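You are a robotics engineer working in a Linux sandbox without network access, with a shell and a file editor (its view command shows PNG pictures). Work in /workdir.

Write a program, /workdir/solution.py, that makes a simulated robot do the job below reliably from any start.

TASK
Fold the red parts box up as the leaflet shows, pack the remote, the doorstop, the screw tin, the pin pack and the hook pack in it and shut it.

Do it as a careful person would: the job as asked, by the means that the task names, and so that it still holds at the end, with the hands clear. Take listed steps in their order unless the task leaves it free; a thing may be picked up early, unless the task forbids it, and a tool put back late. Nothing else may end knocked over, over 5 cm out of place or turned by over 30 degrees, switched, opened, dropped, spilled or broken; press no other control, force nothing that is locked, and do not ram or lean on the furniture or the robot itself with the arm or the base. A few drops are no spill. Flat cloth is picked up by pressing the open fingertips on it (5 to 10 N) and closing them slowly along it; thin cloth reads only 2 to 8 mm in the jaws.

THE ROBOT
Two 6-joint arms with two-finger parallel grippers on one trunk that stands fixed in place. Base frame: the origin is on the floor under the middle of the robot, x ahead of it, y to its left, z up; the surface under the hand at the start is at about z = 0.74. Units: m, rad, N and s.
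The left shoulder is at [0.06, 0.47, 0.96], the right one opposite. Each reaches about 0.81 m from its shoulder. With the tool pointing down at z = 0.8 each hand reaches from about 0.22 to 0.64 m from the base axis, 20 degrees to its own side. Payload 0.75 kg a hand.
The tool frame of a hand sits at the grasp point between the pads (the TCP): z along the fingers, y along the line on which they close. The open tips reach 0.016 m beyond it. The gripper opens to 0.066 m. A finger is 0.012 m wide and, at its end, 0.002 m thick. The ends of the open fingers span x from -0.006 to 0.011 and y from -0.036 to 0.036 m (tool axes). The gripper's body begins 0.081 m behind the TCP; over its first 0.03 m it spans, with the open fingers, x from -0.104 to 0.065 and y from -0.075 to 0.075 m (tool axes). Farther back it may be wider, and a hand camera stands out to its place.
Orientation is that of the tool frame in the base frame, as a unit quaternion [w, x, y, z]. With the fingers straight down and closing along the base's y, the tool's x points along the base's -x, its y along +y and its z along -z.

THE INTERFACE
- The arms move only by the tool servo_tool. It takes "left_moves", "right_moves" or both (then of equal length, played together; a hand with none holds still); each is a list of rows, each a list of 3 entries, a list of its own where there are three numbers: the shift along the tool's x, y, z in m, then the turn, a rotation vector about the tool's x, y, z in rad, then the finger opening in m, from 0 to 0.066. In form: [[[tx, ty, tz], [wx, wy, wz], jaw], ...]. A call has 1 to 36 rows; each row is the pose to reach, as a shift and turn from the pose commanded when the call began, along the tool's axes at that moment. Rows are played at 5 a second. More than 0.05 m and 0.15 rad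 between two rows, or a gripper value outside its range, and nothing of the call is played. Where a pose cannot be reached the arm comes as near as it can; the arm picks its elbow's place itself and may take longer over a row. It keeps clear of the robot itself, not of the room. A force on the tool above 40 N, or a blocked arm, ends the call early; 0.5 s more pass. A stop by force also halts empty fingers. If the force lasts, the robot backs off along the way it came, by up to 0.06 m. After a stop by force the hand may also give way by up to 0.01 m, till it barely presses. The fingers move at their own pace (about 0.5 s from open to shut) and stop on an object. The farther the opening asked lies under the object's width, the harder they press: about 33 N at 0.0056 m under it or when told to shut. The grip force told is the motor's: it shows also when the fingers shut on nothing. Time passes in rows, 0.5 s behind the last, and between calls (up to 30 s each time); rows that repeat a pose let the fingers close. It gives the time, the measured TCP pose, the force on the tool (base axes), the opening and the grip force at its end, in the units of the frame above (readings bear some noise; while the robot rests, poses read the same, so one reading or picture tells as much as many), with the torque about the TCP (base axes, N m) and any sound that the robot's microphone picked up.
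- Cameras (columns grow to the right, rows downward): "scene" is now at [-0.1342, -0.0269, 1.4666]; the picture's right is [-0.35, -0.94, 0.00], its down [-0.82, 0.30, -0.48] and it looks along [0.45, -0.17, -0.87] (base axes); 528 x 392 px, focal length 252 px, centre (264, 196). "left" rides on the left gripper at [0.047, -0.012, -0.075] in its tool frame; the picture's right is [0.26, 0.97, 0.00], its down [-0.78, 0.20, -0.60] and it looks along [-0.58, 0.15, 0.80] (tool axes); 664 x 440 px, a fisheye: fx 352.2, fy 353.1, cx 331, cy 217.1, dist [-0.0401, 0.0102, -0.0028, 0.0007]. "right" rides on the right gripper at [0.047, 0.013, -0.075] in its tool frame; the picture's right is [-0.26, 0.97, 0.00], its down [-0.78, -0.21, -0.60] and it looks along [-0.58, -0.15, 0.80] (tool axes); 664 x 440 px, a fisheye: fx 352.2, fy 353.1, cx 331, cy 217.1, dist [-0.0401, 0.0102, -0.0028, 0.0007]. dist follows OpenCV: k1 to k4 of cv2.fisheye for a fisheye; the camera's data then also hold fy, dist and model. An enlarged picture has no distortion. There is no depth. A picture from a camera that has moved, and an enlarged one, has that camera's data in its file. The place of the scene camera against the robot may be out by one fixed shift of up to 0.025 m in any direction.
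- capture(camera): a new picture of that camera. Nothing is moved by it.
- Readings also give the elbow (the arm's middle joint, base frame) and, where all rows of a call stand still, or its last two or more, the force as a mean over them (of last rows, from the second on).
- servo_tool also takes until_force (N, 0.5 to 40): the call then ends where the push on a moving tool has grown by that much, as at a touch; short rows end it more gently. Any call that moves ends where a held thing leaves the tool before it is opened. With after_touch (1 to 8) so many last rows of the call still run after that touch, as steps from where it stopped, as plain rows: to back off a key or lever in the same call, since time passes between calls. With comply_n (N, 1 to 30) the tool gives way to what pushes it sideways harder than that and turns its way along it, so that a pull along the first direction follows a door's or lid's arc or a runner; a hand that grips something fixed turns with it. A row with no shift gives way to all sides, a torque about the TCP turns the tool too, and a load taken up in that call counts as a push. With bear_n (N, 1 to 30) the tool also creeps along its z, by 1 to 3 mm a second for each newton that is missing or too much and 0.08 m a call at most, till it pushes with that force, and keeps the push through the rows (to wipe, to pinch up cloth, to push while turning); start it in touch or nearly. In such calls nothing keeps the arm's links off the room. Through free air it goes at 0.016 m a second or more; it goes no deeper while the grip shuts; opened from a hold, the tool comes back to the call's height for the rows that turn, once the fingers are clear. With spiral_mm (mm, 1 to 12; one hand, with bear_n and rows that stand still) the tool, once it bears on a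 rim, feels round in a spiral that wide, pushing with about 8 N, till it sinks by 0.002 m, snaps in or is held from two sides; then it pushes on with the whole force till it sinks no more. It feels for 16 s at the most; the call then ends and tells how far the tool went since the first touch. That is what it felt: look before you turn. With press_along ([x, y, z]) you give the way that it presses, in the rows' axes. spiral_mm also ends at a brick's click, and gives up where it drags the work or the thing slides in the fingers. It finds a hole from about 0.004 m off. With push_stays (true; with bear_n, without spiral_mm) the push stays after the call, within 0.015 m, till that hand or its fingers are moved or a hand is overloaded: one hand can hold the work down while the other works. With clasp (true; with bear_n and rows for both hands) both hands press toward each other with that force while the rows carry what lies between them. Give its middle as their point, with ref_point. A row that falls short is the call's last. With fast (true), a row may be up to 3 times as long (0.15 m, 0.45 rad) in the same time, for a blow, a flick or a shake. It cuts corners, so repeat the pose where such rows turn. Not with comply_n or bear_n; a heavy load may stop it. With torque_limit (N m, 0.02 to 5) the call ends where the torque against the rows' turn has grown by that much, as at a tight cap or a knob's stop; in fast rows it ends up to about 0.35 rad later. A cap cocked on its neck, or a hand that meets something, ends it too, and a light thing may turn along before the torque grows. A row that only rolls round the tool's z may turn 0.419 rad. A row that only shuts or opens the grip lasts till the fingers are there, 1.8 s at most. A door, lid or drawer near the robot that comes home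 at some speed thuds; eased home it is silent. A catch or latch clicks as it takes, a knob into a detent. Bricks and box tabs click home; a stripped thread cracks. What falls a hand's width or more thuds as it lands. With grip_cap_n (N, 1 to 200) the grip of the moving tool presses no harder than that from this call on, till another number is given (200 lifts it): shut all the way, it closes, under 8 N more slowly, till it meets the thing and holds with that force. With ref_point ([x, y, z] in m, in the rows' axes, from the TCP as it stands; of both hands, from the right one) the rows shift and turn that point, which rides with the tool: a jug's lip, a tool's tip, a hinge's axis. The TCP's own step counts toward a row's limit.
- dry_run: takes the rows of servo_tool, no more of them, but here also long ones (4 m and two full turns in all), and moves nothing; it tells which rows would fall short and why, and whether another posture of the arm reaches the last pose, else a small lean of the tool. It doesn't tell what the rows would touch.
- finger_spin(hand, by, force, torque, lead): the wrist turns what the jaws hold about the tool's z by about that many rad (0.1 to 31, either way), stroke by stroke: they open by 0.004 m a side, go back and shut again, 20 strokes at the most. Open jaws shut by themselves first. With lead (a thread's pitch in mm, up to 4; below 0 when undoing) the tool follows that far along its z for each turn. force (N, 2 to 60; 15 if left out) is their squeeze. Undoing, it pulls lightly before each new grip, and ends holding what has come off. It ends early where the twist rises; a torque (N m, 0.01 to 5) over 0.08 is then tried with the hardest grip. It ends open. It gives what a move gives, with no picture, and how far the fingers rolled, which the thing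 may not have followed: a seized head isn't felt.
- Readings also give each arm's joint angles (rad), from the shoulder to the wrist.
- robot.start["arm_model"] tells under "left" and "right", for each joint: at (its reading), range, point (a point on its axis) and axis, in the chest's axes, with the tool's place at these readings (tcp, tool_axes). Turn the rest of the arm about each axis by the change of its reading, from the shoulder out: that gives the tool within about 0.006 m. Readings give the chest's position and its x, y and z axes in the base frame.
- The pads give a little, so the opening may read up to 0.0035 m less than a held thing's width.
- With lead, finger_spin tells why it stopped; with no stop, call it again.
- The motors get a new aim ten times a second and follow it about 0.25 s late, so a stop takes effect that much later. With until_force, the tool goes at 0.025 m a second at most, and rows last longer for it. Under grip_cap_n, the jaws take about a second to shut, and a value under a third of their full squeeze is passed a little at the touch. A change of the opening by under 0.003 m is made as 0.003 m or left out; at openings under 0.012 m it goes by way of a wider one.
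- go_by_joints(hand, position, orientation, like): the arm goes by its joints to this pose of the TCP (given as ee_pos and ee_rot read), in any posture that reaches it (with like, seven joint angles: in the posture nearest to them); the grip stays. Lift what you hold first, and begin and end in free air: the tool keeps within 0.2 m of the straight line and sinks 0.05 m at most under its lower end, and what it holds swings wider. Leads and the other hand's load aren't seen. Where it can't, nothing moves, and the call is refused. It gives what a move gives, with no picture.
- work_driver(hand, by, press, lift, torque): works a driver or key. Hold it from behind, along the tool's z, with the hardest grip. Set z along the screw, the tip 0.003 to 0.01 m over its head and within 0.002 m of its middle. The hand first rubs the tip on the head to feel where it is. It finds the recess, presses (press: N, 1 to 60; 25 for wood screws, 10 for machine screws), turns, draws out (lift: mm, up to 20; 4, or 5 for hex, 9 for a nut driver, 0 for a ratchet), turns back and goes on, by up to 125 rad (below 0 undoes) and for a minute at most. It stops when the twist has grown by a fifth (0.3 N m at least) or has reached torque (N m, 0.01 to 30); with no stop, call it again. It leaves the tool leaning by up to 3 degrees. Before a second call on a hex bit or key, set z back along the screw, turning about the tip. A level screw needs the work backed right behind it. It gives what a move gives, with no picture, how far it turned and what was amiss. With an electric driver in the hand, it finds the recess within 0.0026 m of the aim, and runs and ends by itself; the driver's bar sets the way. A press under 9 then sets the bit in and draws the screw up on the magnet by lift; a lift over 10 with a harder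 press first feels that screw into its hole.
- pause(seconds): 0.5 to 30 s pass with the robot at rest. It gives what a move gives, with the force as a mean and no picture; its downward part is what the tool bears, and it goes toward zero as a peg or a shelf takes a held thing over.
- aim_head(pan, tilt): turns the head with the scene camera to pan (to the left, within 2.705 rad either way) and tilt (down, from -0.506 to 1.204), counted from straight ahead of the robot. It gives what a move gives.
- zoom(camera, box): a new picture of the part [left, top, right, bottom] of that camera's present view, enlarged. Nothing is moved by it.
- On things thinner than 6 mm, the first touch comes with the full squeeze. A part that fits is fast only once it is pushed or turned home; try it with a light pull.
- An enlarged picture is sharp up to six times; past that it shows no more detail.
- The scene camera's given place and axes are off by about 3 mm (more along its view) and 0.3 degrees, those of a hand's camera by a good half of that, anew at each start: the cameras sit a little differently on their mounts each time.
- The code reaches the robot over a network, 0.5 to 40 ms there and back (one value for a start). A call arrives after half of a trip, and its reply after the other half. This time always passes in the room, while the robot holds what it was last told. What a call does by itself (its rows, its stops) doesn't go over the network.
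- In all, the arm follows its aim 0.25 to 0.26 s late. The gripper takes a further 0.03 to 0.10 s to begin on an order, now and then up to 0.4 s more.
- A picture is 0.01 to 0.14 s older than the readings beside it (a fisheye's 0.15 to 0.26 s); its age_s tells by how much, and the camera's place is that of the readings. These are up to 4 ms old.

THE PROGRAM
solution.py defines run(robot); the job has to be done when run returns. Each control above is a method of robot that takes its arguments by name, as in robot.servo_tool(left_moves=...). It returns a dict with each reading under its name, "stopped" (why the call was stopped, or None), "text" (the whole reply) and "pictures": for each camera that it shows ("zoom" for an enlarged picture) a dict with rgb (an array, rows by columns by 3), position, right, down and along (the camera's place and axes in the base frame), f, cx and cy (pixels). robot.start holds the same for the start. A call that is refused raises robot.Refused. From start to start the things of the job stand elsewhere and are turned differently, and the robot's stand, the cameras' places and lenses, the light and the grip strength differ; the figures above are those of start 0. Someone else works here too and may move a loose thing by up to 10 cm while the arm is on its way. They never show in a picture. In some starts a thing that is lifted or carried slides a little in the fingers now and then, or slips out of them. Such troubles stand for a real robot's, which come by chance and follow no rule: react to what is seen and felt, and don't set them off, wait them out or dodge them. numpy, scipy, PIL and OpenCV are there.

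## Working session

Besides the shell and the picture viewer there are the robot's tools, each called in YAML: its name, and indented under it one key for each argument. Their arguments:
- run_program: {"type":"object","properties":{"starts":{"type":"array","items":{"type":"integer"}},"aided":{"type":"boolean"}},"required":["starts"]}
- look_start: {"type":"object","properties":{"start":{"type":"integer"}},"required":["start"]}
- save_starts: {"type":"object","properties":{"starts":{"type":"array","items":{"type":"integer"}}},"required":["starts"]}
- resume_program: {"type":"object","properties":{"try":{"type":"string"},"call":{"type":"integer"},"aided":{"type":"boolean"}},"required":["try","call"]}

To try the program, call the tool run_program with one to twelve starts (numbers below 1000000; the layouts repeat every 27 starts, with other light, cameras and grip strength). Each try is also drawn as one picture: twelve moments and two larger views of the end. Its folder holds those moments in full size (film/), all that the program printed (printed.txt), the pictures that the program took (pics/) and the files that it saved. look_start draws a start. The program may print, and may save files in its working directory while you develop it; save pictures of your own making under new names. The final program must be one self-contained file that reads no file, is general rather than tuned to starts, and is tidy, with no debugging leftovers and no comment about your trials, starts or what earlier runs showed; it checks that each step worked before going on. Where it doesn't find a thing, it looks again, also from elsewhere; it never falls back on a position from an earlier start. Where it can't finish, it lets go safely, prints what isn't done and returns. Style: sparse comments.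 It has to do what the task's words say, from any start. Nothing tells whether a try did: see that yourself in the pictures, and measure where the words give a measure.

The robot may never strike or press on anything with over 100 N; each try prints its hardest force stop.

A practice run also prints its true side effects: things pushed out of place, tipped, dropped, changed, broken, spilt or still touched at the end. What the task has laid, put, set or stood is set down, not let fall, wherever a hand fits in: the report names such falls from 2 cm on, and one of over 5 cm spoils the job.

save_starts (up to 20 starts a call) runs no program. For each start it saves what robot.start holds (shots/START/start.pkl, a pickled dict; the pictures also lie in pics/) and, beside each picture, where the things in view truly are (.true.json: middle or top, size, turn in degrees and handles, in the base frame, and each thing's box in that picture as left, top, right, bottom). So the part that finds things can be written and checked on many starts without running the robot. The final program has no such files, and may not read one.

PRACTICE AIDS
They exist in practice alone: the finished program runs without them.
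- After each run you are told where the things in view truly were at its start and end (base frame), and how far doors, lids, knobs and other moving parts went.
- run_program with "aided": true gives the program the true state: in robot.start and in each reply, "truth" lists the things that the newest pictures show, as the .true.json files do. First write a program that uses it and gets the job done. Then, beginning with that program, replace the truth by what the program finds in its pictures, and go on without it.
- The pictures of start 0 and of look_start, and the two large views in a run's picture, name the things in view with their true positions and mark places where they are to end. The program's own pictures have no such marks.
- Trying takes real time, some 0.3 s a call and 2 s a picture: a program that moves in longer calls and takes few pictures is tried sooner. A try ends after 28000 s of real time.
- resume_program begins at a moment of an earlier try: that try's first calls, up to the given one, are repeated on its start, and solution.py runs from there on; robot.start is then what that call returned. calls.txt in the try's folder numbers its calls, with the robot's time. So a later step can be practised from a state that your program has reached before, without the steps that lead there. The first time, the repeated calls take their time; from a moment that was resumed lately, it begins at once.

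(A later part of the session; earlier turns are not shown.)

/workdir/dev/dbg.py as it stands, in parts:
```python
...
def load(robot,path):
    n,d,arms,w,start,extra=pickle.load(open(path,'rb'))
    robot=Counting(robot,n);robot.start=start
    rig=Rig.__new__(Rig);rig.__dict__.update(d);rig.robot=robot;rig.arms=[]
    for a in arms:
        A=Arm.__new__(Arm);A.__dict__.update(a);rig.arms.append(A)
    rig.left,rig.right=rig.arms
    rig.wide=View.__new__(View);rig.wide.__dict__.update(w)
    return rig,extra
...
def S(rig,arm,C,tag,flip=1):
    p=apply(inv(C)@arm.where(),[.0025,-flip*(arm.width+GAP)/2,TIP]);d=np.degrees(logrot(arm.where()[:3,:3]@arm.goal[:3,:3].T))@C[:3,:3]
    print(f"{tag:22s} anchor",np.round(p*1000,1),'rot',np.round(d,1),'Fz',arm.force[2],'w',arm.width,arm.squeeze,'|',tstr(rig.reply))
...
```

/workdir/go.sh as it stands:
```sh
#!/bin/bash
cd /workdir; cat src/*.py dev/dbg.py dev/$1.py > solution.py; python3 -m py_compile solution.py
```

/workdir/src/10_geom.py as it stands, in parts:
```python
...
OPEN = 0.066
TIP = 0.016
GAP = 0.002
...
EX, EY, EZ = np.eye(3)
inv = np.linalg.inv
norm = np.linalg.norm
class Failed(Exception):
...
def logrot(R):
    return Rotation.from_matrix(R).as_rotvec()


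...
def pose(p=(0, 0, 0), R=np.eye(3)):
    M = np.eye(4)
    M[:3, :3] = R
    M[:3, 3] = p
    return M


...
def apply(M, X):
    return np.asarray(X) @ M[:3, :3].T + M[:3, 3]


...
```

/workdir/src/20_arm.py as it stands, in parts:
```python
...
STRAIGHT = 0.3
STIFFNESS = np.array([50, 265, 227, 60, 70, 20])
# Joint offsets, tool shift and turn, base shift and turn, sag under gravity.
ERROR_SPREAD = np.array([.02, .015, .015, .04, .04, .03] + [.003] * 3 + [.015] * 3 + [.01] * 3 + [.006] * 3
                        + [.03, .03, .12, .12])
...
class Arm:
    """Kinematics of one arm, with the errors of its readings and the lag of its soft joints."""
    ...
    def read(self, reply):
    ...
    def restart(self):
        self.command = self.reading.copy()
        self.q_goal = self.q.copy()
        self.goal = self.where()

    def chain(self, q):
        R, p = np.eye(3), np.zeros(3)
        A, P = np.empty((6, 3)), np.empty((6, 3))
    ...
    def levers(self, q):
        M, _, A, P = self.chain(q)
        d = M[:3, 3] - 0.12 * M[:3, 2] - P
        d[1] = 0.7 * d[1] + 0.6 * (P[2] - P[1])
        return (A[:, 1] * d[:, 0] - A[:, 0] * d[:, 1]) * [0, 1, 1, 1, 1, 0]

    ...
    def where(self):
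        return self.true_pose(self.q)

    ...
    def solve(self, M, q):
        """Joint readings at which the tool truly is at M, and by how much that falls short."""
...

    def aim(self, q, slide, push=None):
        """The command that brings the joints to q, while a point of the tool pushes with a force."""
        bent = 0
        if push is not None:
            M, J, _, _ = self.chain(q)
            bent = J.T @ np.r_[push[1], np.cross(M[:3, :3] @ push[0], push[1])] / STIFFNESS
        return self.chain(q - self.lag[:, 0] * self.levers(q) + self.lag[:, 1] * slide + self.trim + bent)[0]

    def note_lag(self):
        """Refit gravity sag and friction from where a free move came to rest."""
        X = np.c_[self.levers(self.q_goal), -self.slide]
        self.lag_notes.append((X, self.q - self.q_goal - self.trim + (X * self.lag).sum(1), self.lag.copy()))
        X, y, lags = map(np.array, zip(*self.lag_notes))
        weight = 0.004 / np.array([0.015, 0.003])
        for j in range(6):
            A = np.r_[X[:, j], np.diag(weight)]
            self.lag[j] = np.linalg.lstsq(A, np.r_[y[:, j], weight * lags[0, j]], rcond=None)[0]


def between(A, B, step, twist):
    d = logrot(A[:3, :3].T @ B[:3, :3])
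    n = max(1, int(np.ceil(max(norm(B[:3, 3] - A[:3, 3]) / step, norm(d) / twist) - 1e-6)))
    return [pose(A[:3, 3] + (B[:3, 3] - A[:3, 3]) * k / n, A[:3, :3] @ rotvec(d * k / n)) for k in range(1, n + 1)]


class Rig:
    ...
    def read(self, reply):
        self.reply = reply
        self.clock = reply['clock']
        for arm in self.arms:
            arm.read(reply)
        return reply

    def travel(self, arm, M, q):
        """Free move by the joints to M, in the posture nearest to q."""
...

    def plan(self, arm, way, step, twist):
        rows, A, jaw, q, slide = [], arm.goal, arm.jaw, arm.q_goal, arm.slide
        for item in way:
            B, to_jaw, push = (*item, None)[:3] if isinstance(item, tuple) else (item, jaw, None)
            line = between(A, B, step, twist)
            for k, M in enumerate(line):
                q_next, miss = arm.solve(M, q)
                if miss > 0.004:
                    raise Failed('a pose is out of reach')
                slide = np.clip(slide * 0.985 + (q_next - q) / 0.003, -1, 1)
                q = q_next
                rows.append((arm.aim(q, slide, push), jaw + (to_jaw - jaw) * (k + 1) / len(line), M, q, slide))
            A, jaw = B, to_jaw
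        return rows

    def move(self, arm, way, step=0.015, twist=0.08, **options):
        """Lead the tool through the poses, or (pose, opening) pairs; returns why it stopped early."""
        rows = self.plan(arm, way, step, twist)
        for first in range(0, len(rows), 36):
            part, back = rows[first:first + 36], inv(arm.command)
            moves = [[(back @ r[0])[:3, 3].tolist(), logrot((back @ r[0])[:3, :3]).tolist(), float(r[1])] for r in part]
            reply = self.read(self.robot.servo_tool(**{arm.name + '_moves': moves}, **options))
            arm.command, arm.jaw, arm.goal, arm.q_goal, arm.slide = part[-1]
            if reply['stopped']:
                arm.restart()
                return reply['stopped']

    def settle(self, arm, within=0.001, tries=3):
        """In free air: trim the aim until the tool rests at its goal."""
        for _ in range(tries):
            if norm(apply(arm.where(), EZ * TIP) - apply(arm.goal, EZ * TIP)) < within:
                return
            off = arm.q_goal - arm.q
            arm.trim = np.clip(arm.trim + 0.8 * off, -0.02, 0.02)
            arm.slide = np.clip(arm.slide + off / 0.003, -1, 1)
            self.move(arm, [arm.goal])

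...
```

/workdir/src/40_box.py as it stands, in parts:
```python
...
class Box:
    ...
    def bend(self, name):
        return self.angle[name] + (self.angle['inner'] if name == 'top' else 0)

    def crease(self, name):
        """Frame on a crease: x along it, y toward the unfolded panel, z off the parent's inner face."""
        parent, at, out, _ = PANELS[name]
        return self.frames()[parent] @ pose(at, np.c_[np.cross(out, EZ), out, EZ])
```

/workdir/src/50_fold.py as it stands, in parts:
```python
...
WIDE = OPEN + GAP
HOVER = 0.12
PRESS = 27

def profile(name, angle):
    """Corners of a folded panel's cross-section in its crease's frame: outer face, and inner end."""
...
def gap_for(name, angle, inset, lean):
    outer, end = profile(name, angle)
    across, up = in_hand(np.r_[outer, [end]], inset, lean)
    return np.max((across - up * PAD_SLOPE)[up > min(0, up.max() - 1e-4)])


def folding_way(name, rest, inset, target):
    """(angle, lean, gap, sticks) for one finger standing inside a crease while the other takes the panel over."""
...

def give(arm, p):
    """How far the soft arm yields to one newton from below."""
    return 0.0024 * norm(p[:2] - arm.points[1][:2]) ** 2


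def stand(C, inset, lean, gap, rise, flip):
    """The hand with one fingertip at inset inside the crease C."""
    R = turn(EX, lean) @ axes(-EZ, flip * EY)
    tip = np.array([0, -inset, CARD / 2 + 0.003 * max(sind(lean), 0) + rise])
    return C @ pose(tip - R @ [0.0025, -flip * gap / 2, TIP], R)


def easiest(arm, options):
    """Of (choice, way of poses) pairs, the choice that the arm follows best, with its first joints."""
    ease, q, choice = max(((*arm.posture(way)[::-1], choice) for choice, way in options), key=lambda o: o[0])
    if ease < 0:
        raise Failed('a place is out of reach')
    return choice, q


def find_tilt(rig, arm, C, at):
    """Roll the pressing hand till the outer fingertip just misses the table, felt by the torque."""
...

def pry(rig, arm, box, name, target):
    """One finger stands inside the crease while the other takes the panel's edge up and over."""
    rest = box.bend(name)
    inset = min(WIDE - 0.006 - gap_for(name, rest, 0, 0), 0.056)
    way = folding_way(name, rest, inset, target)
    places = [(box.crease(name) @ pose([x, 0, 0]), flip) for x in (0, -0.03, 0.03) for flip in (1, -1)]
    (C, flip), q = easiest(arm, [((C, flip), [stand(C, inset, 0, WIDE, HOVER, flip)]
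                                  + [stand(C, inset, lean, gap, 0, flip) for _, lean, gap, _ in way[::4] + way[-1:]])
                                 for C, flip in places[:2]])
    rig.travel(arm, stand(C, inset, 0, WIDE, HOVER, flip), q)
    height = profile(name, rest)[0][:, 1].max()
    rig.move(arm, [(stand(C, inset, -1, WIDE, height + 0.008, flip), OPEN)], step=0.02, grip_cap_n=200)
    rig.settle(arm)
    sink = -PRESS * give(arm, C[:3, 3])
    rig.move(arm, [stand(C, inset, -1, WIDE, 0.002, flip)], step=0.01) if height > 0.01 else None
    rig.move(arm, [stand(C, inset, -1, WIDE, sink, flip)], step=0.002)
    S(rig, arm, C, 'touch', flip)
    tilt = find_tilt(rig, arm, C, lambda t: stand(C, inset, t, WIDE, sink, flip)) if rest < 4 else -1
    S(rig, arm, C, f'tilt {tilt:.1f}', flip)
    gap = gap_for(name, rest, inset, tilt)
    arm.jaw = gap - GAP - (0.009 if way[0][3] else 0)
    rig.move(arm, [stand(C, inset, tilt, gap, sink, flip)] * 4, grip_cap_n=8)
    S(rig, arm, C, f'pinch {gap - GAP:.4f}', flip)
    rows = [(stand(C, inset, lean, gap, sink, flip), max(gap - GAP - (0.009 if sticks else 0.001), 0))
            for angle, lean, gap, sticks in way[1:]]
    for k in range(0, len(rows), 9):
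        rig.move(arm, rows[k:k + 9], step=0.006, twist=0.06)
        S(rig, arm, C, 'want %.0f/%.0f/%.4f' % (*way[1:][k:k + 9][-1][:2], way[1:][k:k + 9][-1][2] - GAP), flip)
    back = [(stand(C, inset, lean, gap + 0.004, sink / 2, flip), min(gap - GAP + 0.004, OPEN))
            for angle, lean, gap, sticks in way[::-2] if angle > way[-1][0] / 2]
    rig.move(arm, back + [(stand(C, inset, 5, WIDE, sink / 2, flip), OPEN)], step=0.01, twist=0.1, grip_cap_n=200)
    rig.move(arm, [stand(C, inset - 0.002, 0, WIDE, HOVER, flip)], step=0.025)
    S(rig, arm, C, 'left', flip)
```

resume_program:
  try: "022_start4"
  call: 32
  aided: true

```text
start 4: the program ran to its end; ended at 94 s after 50 calls; force stops 0; side effects: none; picture: runs/025_start4/film.png
truly, at the start (base frame, m): red parts box middle [0.404, -0.175, 0.741], turned 174.0 degrees; remote middle [0.368, 0.081, 0.749], turned 91.0 degrees; red parts box inside top [0.404, -0.177, 0.743], turned 174.0 degrees; doorstop middle [0.33, 0.168, 0.751], turned -145.0 degrees; screw tin middle [0.478, 0.163, 0.75], turned -118.0 degrees; pin pack middle [0.584, 0.048, 0.75], turned 72.0 degrees; hook pack middle [0.697, 0.181, 0.75], turned 92.0 degrees; red parts box right side middle [0.277, -0.162, 0.741], turned to 0.0 degrees (shut 90.0, open 0.0); red parts box right front ear middle [0.289, -0.045, 0.741], turned to -0.0 degrees (shut 90.0, open 0.0); red parts box front wall middle [0.416, -0.057, 0.741], turned to -0.0 degrees (shut 90.0, open 0.0); red parts box right back ear middle [0.265, -0.279, 0.741], turned to 0.0 degrees (shut 90.0, open 0.0); red parts box back wall middle [0.393, -0.293, 0.741], turned to -0.0 degrees (shut 90.0, open 0.0); red parts box wall top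 middle [0.419, -0.027, 0.741], turned to -0.0 degrees (shut 90.0, open 0.0); red parts box inner wall middle [0.422, 0.002, 0.741], turned to -0.0 degrees (shut 90.0, open 0.0); red parts box left side middle [0.532, -0.188, 0.741], turned to 0.0 degrees (shut 90.0, open 0.0); red parts box left front ear middle [0.544, -0.071, 0.741], turned to -0.0 degrees (shut 90.0, open 0.0)
truly, at the end (base frame, m): red parts box middle [0.406, -0.174, 0.741], turned 174.0 degrees; remote middle [0.368, 0.081, 0.749], turned 91.0 degrees; red parts box inside top [0.405, -0.175, 0.743], turned 174.0 degrees; doorstop middle [0.33, 0.168, 0.751], turned -145.0 degrees; screw tin middle [0.478, 0.163, 0.75], turned -118.0 degrees; pin pack middle [0.584, 0.048, 0.75], turned 72.0 degrees; hook pack middle [0.697, 0.181, 0.75], turned 92.0 degrees; red parts box back wall middle [0.394, -0.291, 0.741], turned to -0.0 degrees (shut 90.0, open 0.0); red parts box left side middle [0.533, -0.186, 0.742], turned to 0.0 degrees (shut 90.0, open 0.0); red parts box right side middle [0.278, -0.161, 0.742], turned to 0.0 degrees (shut 90.0, open 0.0); red parts box front wall middle [0.417, -0.056, 0.742], turned to 0.0 degrees (shut 90.0, open 0.0); red parts box left back ear middle [0.521, -0.303, 0.742], turned to 0.0 degrees (shut 90.0, open 0.0); red parts box right back ear middle [0.267, -0.278, 0.742], turned to 0.0 degrees (shut 90.0, open 0.0); red parts box wall top middle [0.42, -0.026, 0.742], turned to -0.0 degrees (shut 90.0, open 0.0); red parts box left front ear middle [0.545, -0.069, 0.742], turned to 0.0 degrees (shut 90.0, open 0.0); red parts box right front ear middle [0.29, -0.044, 0.742], turned to 0.0 degrees (shut 90.0, open 0.0)
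truly, parts that move: red parts box right side turns from 90 (shut) to 0 (open) degrees: 0 at the start, 0 to 0 on the way, 0 at the end; red parts box right front ear turns from 90 (shut) to 0 (open) degrees: -0 at the start, -0 to -0 on the way, 0 at the end; red parts box front wall turns from 90 (shut) to 0 (open) degrees: -0 at the start, -0 to -0 on the way, 0 at the end; red parts box right back ear turns from 90 (shut) to 0 (open) degrees: 0 at the start, 0 to 0 on the way, 0 at the end; red parts box back wall turns from 90 (shut) to 0 (open) degrees: -0 at the start, -0 to -0 on the way, -0 at the end; red parts box wall top turns from 90 (shut) to 0 (open) degrees: -0 at the start, -0 to -0 on the way, -0 at the end; red parts box inner wall turns from 90 (shut) to 0 (open) degrees: -0 at the start, -0 to -0 on the way, -0 at the end; red parts box left side turns from 90 (shut) to 0 (open) degrees: 0 at the start, 0 to 0 on the way, 0 at the end
-1.1] rot [-0.3  0.2  0.3] F [ 0.5 -0.2 -6.1] w 0.0 19.6
free[0. 0. 0.] t=70 r tip [ 399.7 -198.7  843.5] off [-0.3 -1.2 -0.5] rot [ 0.   0.2 -0.3] F [ 5.4  7.  -4.8] w 0.0 19.8
free[0. 0. 0.] t=72 r tip [ 399.9 -196.9  748.4] off [-0.1  0.6  0.4] rot [ 0.2  0.1 -0.2] F [-3.8 -4.3  5.1] w 0.0 19.6
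press[ 0  0 -8] t=73 r tip [ 399.8 -196.7  742.9] off [-0.2  0.8 -1.1] rot [0.2 0.3 0.1] F [-5.1 -6.1 13.9] w 0.0 19.2
press[  0   0 -16] t=74 r tip [ 399.8 -196.6  742.7] off [-0.2  0.9 -1.3] rot [0.2 0.3 0.1] F [-3.1 -3.5 19.9] w 0.0 19.7
press[  0   0 -24] t=75 r tip [ 400.  -196.5  742.4] off [-0.   1.  -1.6] rot [0.4 0.4 0.1] F [-1.7 -2.9 29.3] w 0.0 19.3
press[  0   0 -28] t=76 r tip [ 400.1 -196.6  742.3] off [ 0.1  0.9 -1.7] rot [0.3 0.6 0.1] F [-3.8 -7.3 32.9] w 0.0 20.0
press[  0   0 -20] t=76 r tip [ 400.  -196.6  742.5] off [ 0.   0.9 -1.5] rot [0.4 0.6 0.1] F [-2.7 -1.  25. ] w 0.0 19.0
press[  0   0 -10] t=78 r tip [ 400.  -196.5  742.9] off [-0.   1.  -1.1] rot [0.4 0.4 0.1] F [-2.  -2.6 14.5] w 0.0 19.3
press[  0   0 -24] t=78 r tip [ 400.  -196.4  742.6] off [ 0.   1.1 -1.4] rot [0.3 0.6 0.2] F [-0.9 -2.7 24. ] w 0.0 19.8
free[0. 0. 0.] t=81 r tip [ 399.6 -198.1  844.6] off [-0.4 -0.6  0.6] rot [0.  0.1 0. ] F [ 1.6 -1.5 -6.2] w 0.0 19.9
free[0. 0. 0.] t=83 r tip [ 402.1 -199.9  844.5] off [-0.4  0.1  0.5] rot [-0.2  0.1  0.3] F [-8.7 -5.9 -0.1] w 0.0 19.5
free[0. 0. 0.] t=85 r tip [ 402.  -199.3  748.2] off [-0.5  0.7  0.2] rot [ 0.3 -0.1  0. ] F [1.9 1.2 3.8] w 0.0 19.7
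press[ 0  0 -8] t=86 r tip [ 400.1 -201.1  743. ] off [-2.4 -1.1 -1. ] rot [-0.1  0.2 -0.2] F [-3.7 -1.8 14.3] w 0.0 19.5
press[  0   0 -16] t=87 r tip [ 400.2 -201.1  742.9] off [-2.3 -1.1 -1.1] rot [-0.   0.2 -0.1] F [-1.2  0.7 21.8] w 0.0 19.7
press[  0   0 -24] t=88 r tip [ 400.2 -201.1  742.8] off [-2.3 -1.1 -1.2] rot [ 0.   0.2 -0.1] F [-0.1  1.2 29.6] w 0.0 19.1
press[  0   0 -28] t=89 r tip [ 400.3 -201.2  742.7] off [-2.2 -1.2 -1.3] rot [-0.1  0.1 -0.1] F [-0.7  0.1 32.6] w 0.0 19.3
press[  0   0 -20] t=90 r tip [ 400.1 -201.2  742.9] off [-2.4 -1.2 -1.1] rot [-0.1  0.1 -0.1] F [-4.1 -2.6 23.7] w 0.0 19.5
press[  0   0 -10] t=90 r tip [ 400.  -201.   743.1] off [-2.5 -1.  -0.9] rot [ 0.   0.2 -0.1] F [-3.9 -3.5 15.4] w 0.0 19.9
press[  0   0 -24] t=91 r tip [ 400.3 -201.1  742.8] off [-2.2 -1.1 -1.2] rot [ 0.   0.2 -0.1] F [ 4.9  3.6 29.4] w 0.0 19.7
free[0. 0. 0.] t=94 r tip [ 402.6 -199.4  843.7] off [ 0.1  0.6 -0.3] rot [-0.   0.1 -0.3] F [ 0.3  0.4 -6.1] w 0.0 19.4
```

```bash
cd /workdir && head -32 runs/025_start4/printed.txt | cut -c1-130 | grep -v free; cat > /tmp/k.py <<'E'
import glob,pickle
for f in sorted(glob.glob('/workdir/src/*.py')): exec(open(f).read())
np.set_printoptions(precision=2,suppress=True,linewidth=200)
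st=pickle.load(open(f'/workdir/shots/4/start.pkl','rb'));a=Arm('right',st)
log=pickle.load(open('/workdir/runs/025_start4/log.pkl','rb'))
for k in range(5):
    L=[l for l in log[k*10:k*10+10] if l[0]=='press']
    N=np.array([-l[7][2] for l in L]);dq=np.array([a.solve(l[2],l[3])[0]-l[6] for l in L]);F=np.array([l[4] for l in L])
    J=a.chain(L[0][3])[1];M=a.chain(L[0][3])[0];tau=J.T@np.r_[0,0,-1,np.cross(M[:3,:3]@[.0025,0,TIP],[0,0,-1])]
    print(k,'q',L[0][3],'tau/N',tau,'\n   bent/N mrad',tau/STIFFNESS*1000,'dq/N mrad',np.polyfit(N,dq,1)[0]*1000,'dF/N',np.polyfit(N,F,1)[0])
E
python3 /tmp/k.py
```

```text
press[ 0  0 -8] t=33 r tip [ 582.  -521.4  741.8] off [-0.4 -1.8  0.3] rot [ 0.  -0.1 -0.2] F [-6.7  0.1 14.4] w 0.0 19.5
press[  0   0 -16] t=34 r tip [ 582.2 -521.4  741.5] off [-0.2 -1.8 -0.1] rot [-0.   0.1 -0.1] F [-7.1 -0.3 21.7] w 0.0 19.0
press[  0   0 -24] t=35 r tip [ 582.4 -521.4  741.2] off [-0.1 -1.8 -0.3] rot [-0.   0.1  0.1] F [-5.6  0.5 28.2] w 0.0 19.3
press[  0   0 -28] t=36 r tip [ 582.4 -521.8  741.2] off [ 0.  -2.2 -0.4] rot [-0.   0.2  0.2] F [ 0.8  1.4 33.1] w 0.0 19.7
press[  0   0 -20] t=37 r tip [ 582.3 -521.7  741.4] off [-0.1 -2.1 -0.1] rot [-0.   0.4  0.2] F [-6.8  0.3 24.8] w 0.0 19.6
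press[  0   0 -10] t=38 r tip [ 582.2 -521.8  741.6] off [-0.3 -2.1  0.1] rot [-0.1  0.4  0.1] F [-8.1  0.8 16.3] w 0.0 20.0
press[  0   0 -24] t=38 r tip [ 582.4 -521.8  741.3] off [-0.  -2.2 -0.3] rot [-0.   0.3  0.1] F [ 0.9  1.  28.3] w 0.0 19.3
press[ 0  0 -8] t=47 r tip [ 583.5 -522.1  743.8] off [ 1.2 -1.5  2. ] rot [-0.  -0.3 -0.2] F [-4.8 -0.6 15.6] w 0.0 20.0
press[  0   0 -16] t=48 r tip [ 583.7 -522.2  743.5] off [ 1.4 -1.6  1.7] rot [ 0.  -0.2 -0.4] F [-3.2 -0.6 22.9] w 0.0 19.6
press[  0   0 -24] t=49 r tip [ 584.1 -522.5  743.1] off [ 1.8 -1.9  1.2] rot [-0.1 -0.1 -0.6] F [ 1.2 -3.2 31. ] w 0.0 19.6
press[  0   0 -28] t=50 r tip [ 584.1 -522.7  742.9] off [ 1.8 -2.1  1. ] rot [ 0.1  0.1 -1. ] F [-3.7  0.6 35. ] w 0.0 19.2
press[  0   0 -20] t=50 r tip [ 583.9 -522.6  743.2] off [ 1.6 -2.   1.4] rot [-0.   0.2 -0.9] F [-2.5  0.4 26. ] w 0.0 19.6
press[  0   0 -10] t=51 r tip [ 583.7 -522.4  743.6] off [ 1.4 -1.8  1.7] rot [-0.   0.1 -0.7] F [-5.7  0.6 16.1] w 0.0 19.3
press[  0   0 -24] t=52 r tip [ 584.  -522.5  743.2] off [ 1.7 -1.9  1.3] rot [-0.2 -0.  -0.6] F [ 0.3 -0.9 30.7] w 0.0 19.4
press[ 0  0 -8] t=60 r tip [ 403.2 -195.6  743.8] off [ 3.2  1.9 -0.2] rot [ 0.2 -0.8  0.4] F [-2.6 -1.2 10.1] w 0.0 19.1
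press[  0   0 -16] t=60 r tip [ 403.3 -195.6  743.5] off [ 3.3  1.9 -0.5] rot [ 0.2 -0.8  0.3] F [-0.1 -0.5 20.6] w 0.0 19.5
press[  0   0 -24] t=61 r tip [ 403.4 -195.5  743.2] off [ 3.4  2.  -0.8] rot [ 0.3 -1.   0.3] F [ 0.7  0.6 29.8] w 0.0 20.1
press[  0   0 -28] t=62 r tip [ 403.5 -195.4  743.1] off [ 3.5  2.1 -0.9] rot [ 0.3 -1.1  0.2] F [ 7.2  3.8 33.5] w 0.0 19.4
press[  0   0 -20] t=63 r tip [ 403.3 -195.5  743.4] off [ 3.3  2.  -0.6] rot [ 0.2 -1.1  0.2] F [-10.6  -5.3  25.7] w 0.0 19.7
press[  0   0 -10] t=64 r tip [ 403.3 -195.3  743.6] off [ 3.3  2.2 -0.4] rot [ 0.2 -1.1  0.1] F [ 0.2 -0.6 14.1] w 0.0 19.5
press[  0   0 -24] t=65 r tip [ 403.5 -195.4  743.3] off [ 3.5  2.1 -0.7] rot [ 0.2 -1.2  0.1] F [ 1.4  0.3 29.6] w 0.0 19.5
0 q [ 0.14  0.81  1.54 -0.92  0.8   0.78] tau/N [ 0.    0.51  0.25  0.09 -0.04  0.  ] 
   bent/N mrad [ 0.    1.93  1.11  1.45 -0.63  0.07] dq/N mrad [-0.04  0.04  0.06 -0.18 -0.21 -0.12] dF/N [0.38 0.04 0.9 ]
1 q [-0.36  0.81  1.59  1.09  0.78 -0.98] tau/N [ 0.    0.51  0.25 -0.09 -0.06 -0.  ] 
   bent/N mrad [ 0.    1.93  1.11 -1.52 -0.93 -0.07] dq/N mrad [ 0.07  0.03  0.01 -0.   -0.35  0.47] dF/N [ 0.23 -0.04  1.  ]
2 q [ 0.53  0.98  1.13  0.29  1.53 -1.08] tau/N [ 0.    0.44  0.16 -0.05 -0.11 -0.  ] 
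   bent/N mrad [ 0.    1.65  0.69 -0.86 -1.51 -0.07] dq/N mrad [-0.   -0.14  0.29 -0.01 -0.44  0.02] dF/N [0.26 0.15 1.15]
3 q [ 0.93  0.57  2.13 -1.6   0.51  0.89] tau/N [ 0.    0.42  0.21  0.05 -0.1   0.  ] 
   bent/N mrad [ 0.    1.58  0.91  0.76 -1.42  0.08] dq/N mrad [-0.13  0.03 -0.11  0.29 -0.26 -0.42] dF/N [ 0.07 -0.01  0.92]
4 q [0.67 0.62 1.74 0.01 0.76 0.72] tau/N [ 0.    0.44  0.21 -0.    0.   -0.  ] 
   bent/N mrad [ 0.    1.65  0.94 -0.03  0.03 -0.  ] dq/N mrad [ 0.    0.01  0.05 -0.09 -0.13  0.01] dF/N [0.26 0.21 0.94]
```

```bash
cd /workdir && python3 - <<'E'
s=open('src/20_arm.py').read()
i=s.index("    def aim(self, q, slide, push=None):");j=s.index("    def note_lag")
s=s[:i]+'''    def aim(self, q, slide, push=NO_PUSH):
        """The command that brings the joints to q while the tool pushes with a force and a torque."""
        bent = self.chain(q)[1].T @ push / STIFFNESS
        return self.chain(q - self.lag[:, 0] * self.levers(q) + self.lag[:, 1] * slide + self.trim + bent)[0]

'''+s[j:]
s=s.replace("STIFFNESS = np.array([50, 265, 227, 60, 70, 20])\n","STIFFNESS = np.array([50, 265, 227, 60, 70, 20])\nNO_PUSH = np.zeros(6)\n")
s=s.replace("""        self.goal = self.where()

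""","""        self.goal = self.where()
        self.push = NO_PUSH

""",1)
i=s.index("    def plan(self");j=s.index("    def settle")
s=s[:i]+'''    def plan(self, arm, way, step, twist):
        rows, A, jaw, q, slide, push = [], arm.goal, arm.jaw, arm.q_goal, arm.slide, arm.push
        for item in way:
            B, to_jaw, to_push = (*item, NO_PUSH)[:3] if isinstance(item, tuple) else (item, jaw, NO_PUSH)
            line = between(A, B, step, twist, norm(to_push[:3] - push[:3]) / 7)
            for k, M in enumerate(line):
                q_next, miss = arm.solve(M, q)
                if miss > 0.004:
                    raise Failed('a pose is out of reach')
                slide = np.clip(slide * 0.985 + (q_next - q) / 0.003, -1, 1)
                q, t = q_next, (k + 1) / len(line)
                now = push + (to_push - push) * t
                rows.append((arm.aim(q, slide, now), np.clip(jaw + (to_jaw - jaw) * t, 0, OPEN), M, q, slide, now))
            A, jaw, push = B, to_jaw, to_push
        return rows

    def move(self, arm, way, step=0.015, twist=0.08, **options):
        """Lead the tool through poses or (pose, opening, push) tuples; returns why it stopped early."""
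        rows = self.plan(arm, way, step, twist)
        for first in range(0, len(rows), 36):
            part, back = rows[first:first + 36], inv(arm.command)
            moves = [[(back @ r[0])[:3, 3].tolist(), logrot((back @ r[0])[:3, :3]).tolist(), float(r[1])] for r in part]
            reply = self.read(self.robot.servo_tool(**{arm.name + '_moves': moves}, **options))
            arm.command, arm.jaw, arm.goal, arm.q_goal, arm.slide, arm.push = part[-1]
            if reply['stopped']:
                arm.restart()
                return reply['stopped']

'''+s[j:]
s=s.replace("def between(A, B, step, twist):","def between(A, B, step, twist, least=1):")
s=s.replace("n = max(1, int(np.ceil(max(norm(B[:3, 3] - A[:3, 3]) / step, norm(d) / twist) - 1e-6)))","n = max(1, int(np.ceil(max(norm(B[:3, 3] - A[:3, 3]) / step, norm(d) / twist, least) - 1e-6)))")
open('src/20_arm.py','w').write(s)

s=open('src/50_fold.py').read()
i=s.index('def give');j=s.index('def stand')
s=s[:i]+s[j:]
i=s.index('def pry')
s=s[:i]+'''def pry(rig, arm, box, name, target):
    """One finger stands inside the crease while the other takes the panel's edge up and over."""
    rest = box.bend(name)
    reach, height = profile(name, rest)[0].max(0)
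    inset = min(WIDE - 0.0065 - reach, 0.056)
    way = folding_way(name, rest, inset, target)
    places = [(box.crease(name) @ pose([x, 0, 0]), flip) for x in (0, -0.03, 0.03) for flip in (1, -1)]
    (C, flip), q = easiest(arm, [((C, flip), [stand(C, inset, 0, WIDE, HOVER, flip)]
                                  + [stand(C, inset, lean, gap, 0, flip) for _, lean, gap, _ in way[::4] + way[-1:]])
                                 for C, flip in places[:2]])

    def pressing(lean, gap, jaw, force=PRESS):
        M = stand(C, inset, lean, gap, 0, flip)
        return M, jaw, pushing(M, apply(C, [0, -inset, 0]), -force * EZ)
    rig.travel(arm, stand(C, inset, 0, WIDE, HOVER, flip), q)
    rig.move(arm, [(stand(C, inset, -1, WIDE, height + 0.008, flip), OPEN)], step=0.02, grip_cap_n=200)
    rig.settle(arm)
    rig.move(arm, [stand(C, inset, -1, WIDE, 0.003, flip), pressing(-1, WIDE, OPEN)], step=0.008)
    S(rig, arm, C, 'touch', flip)
    tilt = find_tilt(rig, arm, C, lambda t: pressing(t, WIDE, OPEN)) if rest < 4 else -1
    S(rig, arm, C, f'tilt {tilt:.1f}', flip)
    gap = gap_for(name, rest, inset, tilt)
    arm.jaw = gap - GAP - (0.009 if way[0][3] else 0)
    rig.move(arm, [pressing(tilt, gap, arm.jaw)] * 4, grip_cap_n=10)
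    S(rig, arm, C, f'pinch {gap - GAP:.4f}', flip)
    rows = [pressing(lean, gap, gap - GAP - (0.009 if sticks else 0.001)) for angle, lean, gap, sticks in way[1:]]
    for k in range(0, len(rows), 9):
        rig.move(arm, rows[k:k + 9], step=0.006, twist=0.06)
        S(rig, arm, C, 'want %.0f/%.0f/%.4f' % (*way[1:][k:k + 9][-1][:2], way[1:][k:k + 9][-1][2] - GAP), flip)
    back = [pressing(lean, gap + 0.004, gap - GAP + 0.004, 10) for angle, lean, gap, _ in way[::-2] if angle > way[-1][0] / 2]
    rig.move(arm, back + [pressing(5, WIDE, OPEN, 6)], step=0.01, twist=0.1, grip_cap_n=200)
    rig.move(arm, [stand(C, inset, 0, WIDE, 0.004, flip), stand(C, inset, 0, WIDE, HOVER, flip)], step=0.025)
    S(rig, arm, C, 'left', flip)
'''
s=s.replace("def easiest","""def pushing(M, point, force):
    return np.r_[force, np.cross(point - M[:3, 3], force)]


def easiest""").replace("PRESS = 27","PRESS = 25")
open('src/50_fold.py','w').write(s)
s=open('dev/dbg.py').read()
s=s.replace("A=Arm.__new__(Arm);A.__dict__.update(a)","A=Arm.__new__(Arm);A.push=NO_PUSH;A.__dict__.update(a)")
open('dev/dbg.py','w').write(s)
E
./go.sh e10
```

```text
(no output)
```

resume_program:
  try: "022_start4"
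  call: 32
  aided: true

```text
start 4: the program crashed; ended at 149 s after 77 calls; force stops 1, the hardest at 40 N; side effects: parts box is still touched; picture: runs/026_start4/film.png
truly, at the start (base frame, m): red parts box middle [0.404, -0.175, 0.741], turned 174.0 degrees; remote middle [0.368, 0.081, 0.749], turned 91.0 degrees; red parts box inside top [0.404, -0.177, 0.743], turned 174.0 degrees; doorstop middle [0.33, 0.168, 0.751], turned -145.0 degrees; screw tin middle [0.478, 0.163, 0.75], turned -118.0 degrees; pin pack middle [0.584, 0.048, 0.75], turned 72.0 degrees; hook pack middle [0.697, 0.181, 0.75], turned 92.0 degrees; red parts box right side middle [0.277, -0.162, 0.741], turned to 0.0 degrees (shut 90.0, open 0.0); red parts box right front ear middle [0.289, -0.045, 0.741], turned to -0.0 degrees (shut 90.0, open 0.0); red parts box front wall middle [0.416, -0.057, 0.741], turned to -0.0 degrees (shut 90.0, open 0.0); red parts box right back ear middle [0.265, -0.279, 0.741], turned to 0.0 degrees (shut 90.0, open 0.0); red parts box back wall middle [0.393, -0.293, 0.741], turned to -0.0 degrees (shut 90.0, open 0.0); red parts box wall top middle [0.419, -0.027, 0.741], turned to -0.0 degrees (shut 90.0, open 0.0); red parts box inner wall middle [0.422, 0.002, 0.741], turned to -0.0 degrees (shut 90.0, open 0.0); red parts box left side middle [0.532, -0.188, 0.741], turned to 0.0 degrees (shut 90.0, open 0.0); red parts box left front ear middle [0.544, -0.071, 0.741], turned to -0.0 degrees (shut 90.0, open 0.0)
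truly, at the end (base frame, m): red parts box middle [0.449, -0.176, 0.741], turned 171.0 degrees; remote middle [0.368, 0.081, 0.749], turned 91.0 degrees; red parts box inside top [0.449, -0.177, 0.743], turned 171.0 degrees; doorstop middle [0.33, 0.168, 0.751], turned -145.0 degrees; screw tin middle [0.478, 0.163, 0.75], turned -118.0 degrees; pin pack middle [0.584, 0.048, 0.75], turned 72.0 degrees; hook pack middle [0.697, 0.181, 0.75], turned 92.0 degrees; red parts box left side middle [0.576, -0.195, 0.742], turned to 0.0 degrees (shut 90.0, open 0.0); red parts box left front ear middle [0.593, -0.079, 0.742], turned to 0.1 degrees (shut 90.0, open 0.0); red parts box left back ear middle [0.557, -0.311, 0.742], turned to 0.1 degrees (shut 90.0, open 0.0); red parts box front wall middle [0.467, -0.059, 0.742], turned to 0.0 degrees (shut 90.0, open 0.0); red parts box back wall middle [0.431, -0.293, 0.742], turned to 0.0 degrees (shut 90.0, open 0.0); red parts box wall top middle [0.472, -0.029, 0.742], turned to -0.0 degrees (shut 90.0, open 0.0); box leaflet middle [0.779, -0.227, 0.873], turned -81.0 degrees; red parts box inner wall middle [0.476, 0.0, 0.742], turned to -0.0 degrees (shut 90.0, open 0.0); red parts box right side middle [0.345, -0.16, 0.768], turned to 82.9 degrees (shut 90.0, open 0.0)
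truly, parts that move: red parts box right side turns from 90 (shut) to 0 (open) degrees: 0 at the start, 0 to 147.3 on the way, 82.9 at the end; red parts box right front ear turns from 90 (shut) to 0 (open) degrees: -0 at the start, -28.1 to -0 on the way, -10.7 at the end; red parts box front wall turns from 90 (shut) to 0 (open) degrees: -0 at the start, -0 to 0.3 on the way, 0 at the end; red parts box right back ear turns from 90 (shut) to 0 (open) degrees: 0 at the start, -28.1 to 0 on the way, -10.7 at the end; red parts box back wall turns from 90 (shut) to 0 (open) degrees: -0 at the start, -0 to 0.1 on the way, 0 at the end; red parts box wall top turns from 90 (shut) to 0 (open) degrees: -0 at the start, -0 to -0 on the way, -0 at the end; red parts box inner wall turns from 90 (shut) to 0 (open) degrees: -0 at the start, -0 to -0 on the way, -0 at the end; red parts box left side turns from 90 (shut) to 0 (open) degrees: 0 at the start, 0 to 0 on the way, 0 at the end
[0.435, -0.174, 0.741] -8/0 near=75 nbe=-1 nfe=-1
pinch 0.0538           anchor [ -3.6 -45.4   1.2] rot [0.6 0.8 0. ] Fz 30.4 w 0.0546 0.0 | [0.435, -0.175, 0.741] -8/0 near=78 nbe=-1 nfe=-1
want 111/33/0.0461     anchor [ -3.5 -46.    1.2] rot [-0.1  0.3  0.4] Fz 29.2 w 0.0445 0.0 | [0.435, -0.175, 0.741] -8/0 near=117 nbe=-1 nfe=-1
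want 146/38/0.0239     anchor [ -3.  -45.    1.9] rot [0.1 0.3 0.9] Fz 25.1 w 0.026 7.7 | [0.435, -0.174, 0.741] -8/0 near=146 nbe=-24 nfe=-24
left                   anchor [ -1.3 -47.6 121.6] rot [-0.3  0.  -0.2] Fz -6.8 w 0.0658 0.1 | [0.446, -0.176, 0.742] -9/0 near=80 nbe=-8 nfe=-8
touch                  anchor [ -1.6 -50.4   1. ] rot [-0.   0.2 -0. ] Fz 28.6 w 0.0661 0.8 | [0.446, -0.176, 0.741] -9/0 near=80 nbe=-8 nfe=-8
tilt -1.0              anchor [ -1.6 -50.4   1. ] rot [-0.   0.2 -0. ] Fz 28.6 w 0.0661 0.8 | [0.446, -0.176, 0.741] -9/0 near=80 nbe=-8 nfe=-8
pinch 0.0536           anchor [ -2. -50.   1.] rot [0.2 0.6 0.1] Fz 30.1 w 0.0546 1.7 | [0.445, -0.176, 0.741] -9/0 near=83 nbe=-8 nfe=-8
want 115/33/0.0457     anchor [ -1.7 -50.4   1.4] rot [-0.6  0.2  0.2] Fz 28.9 w 0.0431 0.2 | [0.445, -0.176, 0.741] -9/0 near=125 nbe=-8 nfe=-8
want 146/33/0.0276     anchor [ -1.4 -49.9   1.9] rot [-0.3  0.2  0.4] Fz 21.9 w 0.0294 5.7 | [0.445, -0.176, 0.741] -9/0 near=147 nbe=-28 nfe=-28
left                   anchor [  0.2 -51.9 123.1] rot [-0.4 -0.1 -0.3] Fz -6.2 w 0.0661 0.1 | [0.449, -0.176, 0.742] -9/0 near=83 nbe=-11 nfe=-11
CHECKPOINT near call 96
touch                  anchor [-1.1 -5.9  1.7] rot [ 0.4  0.4 -0.1] Fz 26.7 w 0.0661 0.0 | [0.449, -0.176, 0.741] -9/0 near=83
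Traceback (most recent call last):
  File "solution.py", line 818, in run
    pry(rig,arm,box,name,146)
    ~~~^^^^^^^^^^^^^^^^^^^^^^
  File "solution.py", line 701, in pry
    tilt = find_tilt(rig, arm, C, lambda t: pressing(t, WIDE, OPEN)) if rest < 4 else -1
           ~~~~~~~~~^^^^^^^^^^^^^^^^^^^^^^^^^^^^^^^^^^^^^^^^^^^^^^^^
  File "solution.py", line 675, in find_tilt
    rig.move(arm, [at(tilt)])
    ~~~~~~~~^^^^^^^^^^^^^^^^^
  File "solution.py", line 372, in move
    rows = self.plan(arm, way, step, twist)
  File "solution.py", line 362, in plan
    raise Failed('a pose is out of reach')
<run_path>.Failed: a pose is out of reach
```

```bash
cd /workdir && cat $(ls -td runs/* | head -1)/printed.txt | cut -c1-150 | head -24
```

```text
touch                  anchor [ 0.4 -7.9  1.2] rot [ 0.3 -0.  -0.3] Fz 30.8 w 0.0658 0.1 | [0.404, -0.175, 0.741] -6/0 
tilt -2.6              anchor [-0.1 -6.8  1.4] rot [0.3 0.2 0.6] Fz 20.7 w 0.0661 0.1 | [0.404, -0.175, 0.741] -6/0 
pinch 0.0592           anchor [-0.3 -6.5  1.2] rot [0.4 0.6 0.6] Fz 29.0 w 0.0622 9.2 | [0.404, -0.175, 0.741] -6/0 
want 36/28/0.0563      anchor [-0.1 -7.   1.5] rot [-0.  -0.   0.6] Fz 30.2 w 0.0596 9.4 | [0.404, -0.175, 0.741] -6/0 near=36
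want 59/49/0.0525      anchor [0.6 2.5 2.4] rot [0.1 0.7 1.5] Fz 32.7 w 0.0496 9.7 | [0.404, -0.175, 0.741] -6/0 near=50
STOP 48 servo_tool stopped in row 1 (right hand): the held thing left the tool; the commanded pose is now the measured one
left                   anchor [  2.9  -9.5 129.5] rot [-1.2 -1.  -0. ] Fz -5.2 w 0.0658 0.0 | [0.417, -0.174, 0.742] -7/0 near=19
touch                  anchor [-3.2 -8.7  0.9] rot [-0.2  0.5 -0.2] Fz 30.0 w 0.0661 0.0 | [0.417, -0.174, 0.741] -7/0 near=19
tilt -1.0              anchor [-3.2 -8.7  0.9] rot [-0.2  0.5 -0.2] Fz 30.0 w 0.0661 0.0 | [0.417, -0.174, 0.741] -7/0 near=19
pinch 0.0577           anchor [-3.1 -8.4  1.1] rot [ 0.1  0.9 -0.1] Fz 30.0 w 0.0591 10.1 | [0.417, -0.174, 0.741] -7/0 near=20
want 55/26/0.0522      anchor [-2.9 -8.9  1.4] rot [-0.4  0.7  0.3] Fz 30.6 w 0.0549 8.1 | [0.417, -0.174, 0.741] -7/0 near=53
STOP 57 servo_tool stopped in row 10 (right hand): the force on the tool passed its limit at 40 N (the readings are from after the stop); the commande
want 82/50/0.0460      anchor [-1.9 -6.   2.4] rot [0. 0. 0.] Fz 0.3 w 0.0462 6.8 | [0.425, -0.175, 0.741] -8/0 near=66
left                   anchor [  2.  -11.7 129.9] rot [-1.8 -0.6 -0.2] Fz -5.8 w 0.0633 0.0 | [0.427, -0.175, 0.741] -8/0 near=26
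touch                  anchor [ -1.  -12.2   1.1] rot [0.1 0.3 0.1] Fz 30.8 w 0.0658 0.0 | [0.428, -0.175, 0.741] -8/0 near=26
tilt -1.0              anchor [ -1.  -12.2   1.1] rot [0.1 0.3 0.1] Fz 30.8 w 0.0658 0.0 | [0.428, -0.175, 0.741] -8/0 near=26
pinch 0.0571           anchor [ -1.4 -11.5   1.3] rot [-0.1  0.5  0.1] Fz 24.7 w 0.0496 4.8 | [0.427, -0.175, 0.741] -8/0 near=42
want 61/24/0.0502      anchor [ -1.2 -11.8   1.3] rot [-0.4 -0.1  0.1] Fz 22.7 w 0.0414 0.0 | [0.427, -0.175, 0.741] -8/0 near=76
want 96/41/0.0344      anchor [-1.5 -8.7  1.5] rot [-0.4  0.6  0.5] Fz 29.5 w 0.0311 0.0 | [0.428, -0.176, 0.741] -8/0 near=98
want 130/50/0.0098     anchor [-1.1 -9.3  1.3] rot [-0.2 -0.3  1.1] Fz 30.2 w 0.0064 0.0 | [0.43, -0.174, 0.741] -7/0 near=134 nbe=-1 nfe=-1
want 146/50/0.0035     anchor [ -1.2 -10.4   1.3] rot [-0.3 -0.5  1.1] Fz 32.0 w 0.005 7.4 | [0.431, -0.175, 0.741] -7/0 near=139 nbe=-9 nfe=-9
left                   anchor [  1.6 -14.3 123.1] rot [-0.2 -0.3 -0.1] Fz -6.2 w 0.0661 0.0 | [0.435, -0.174, 0.742] -8/0 near=75 nbe=-1 nfe=-1
touch                  anchor [ -3.5 -45.8   0.9] rot [0.1 0.4 0.1] Fz 32.5 w 0.0661 0.0 | [0.435, -0.174, 0.741] -8/0 near=75 nbe=-1 nfe=-1
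tilt -1.0              anchor [ -3.5 -45.8   0.9] rot [0.1 0.4 0.1] Fz 32.5 w 0.0661 0.0 | [0.435, -0.174, 0.741] -8/0 near=75 nbe=-1 nfe=-1
```

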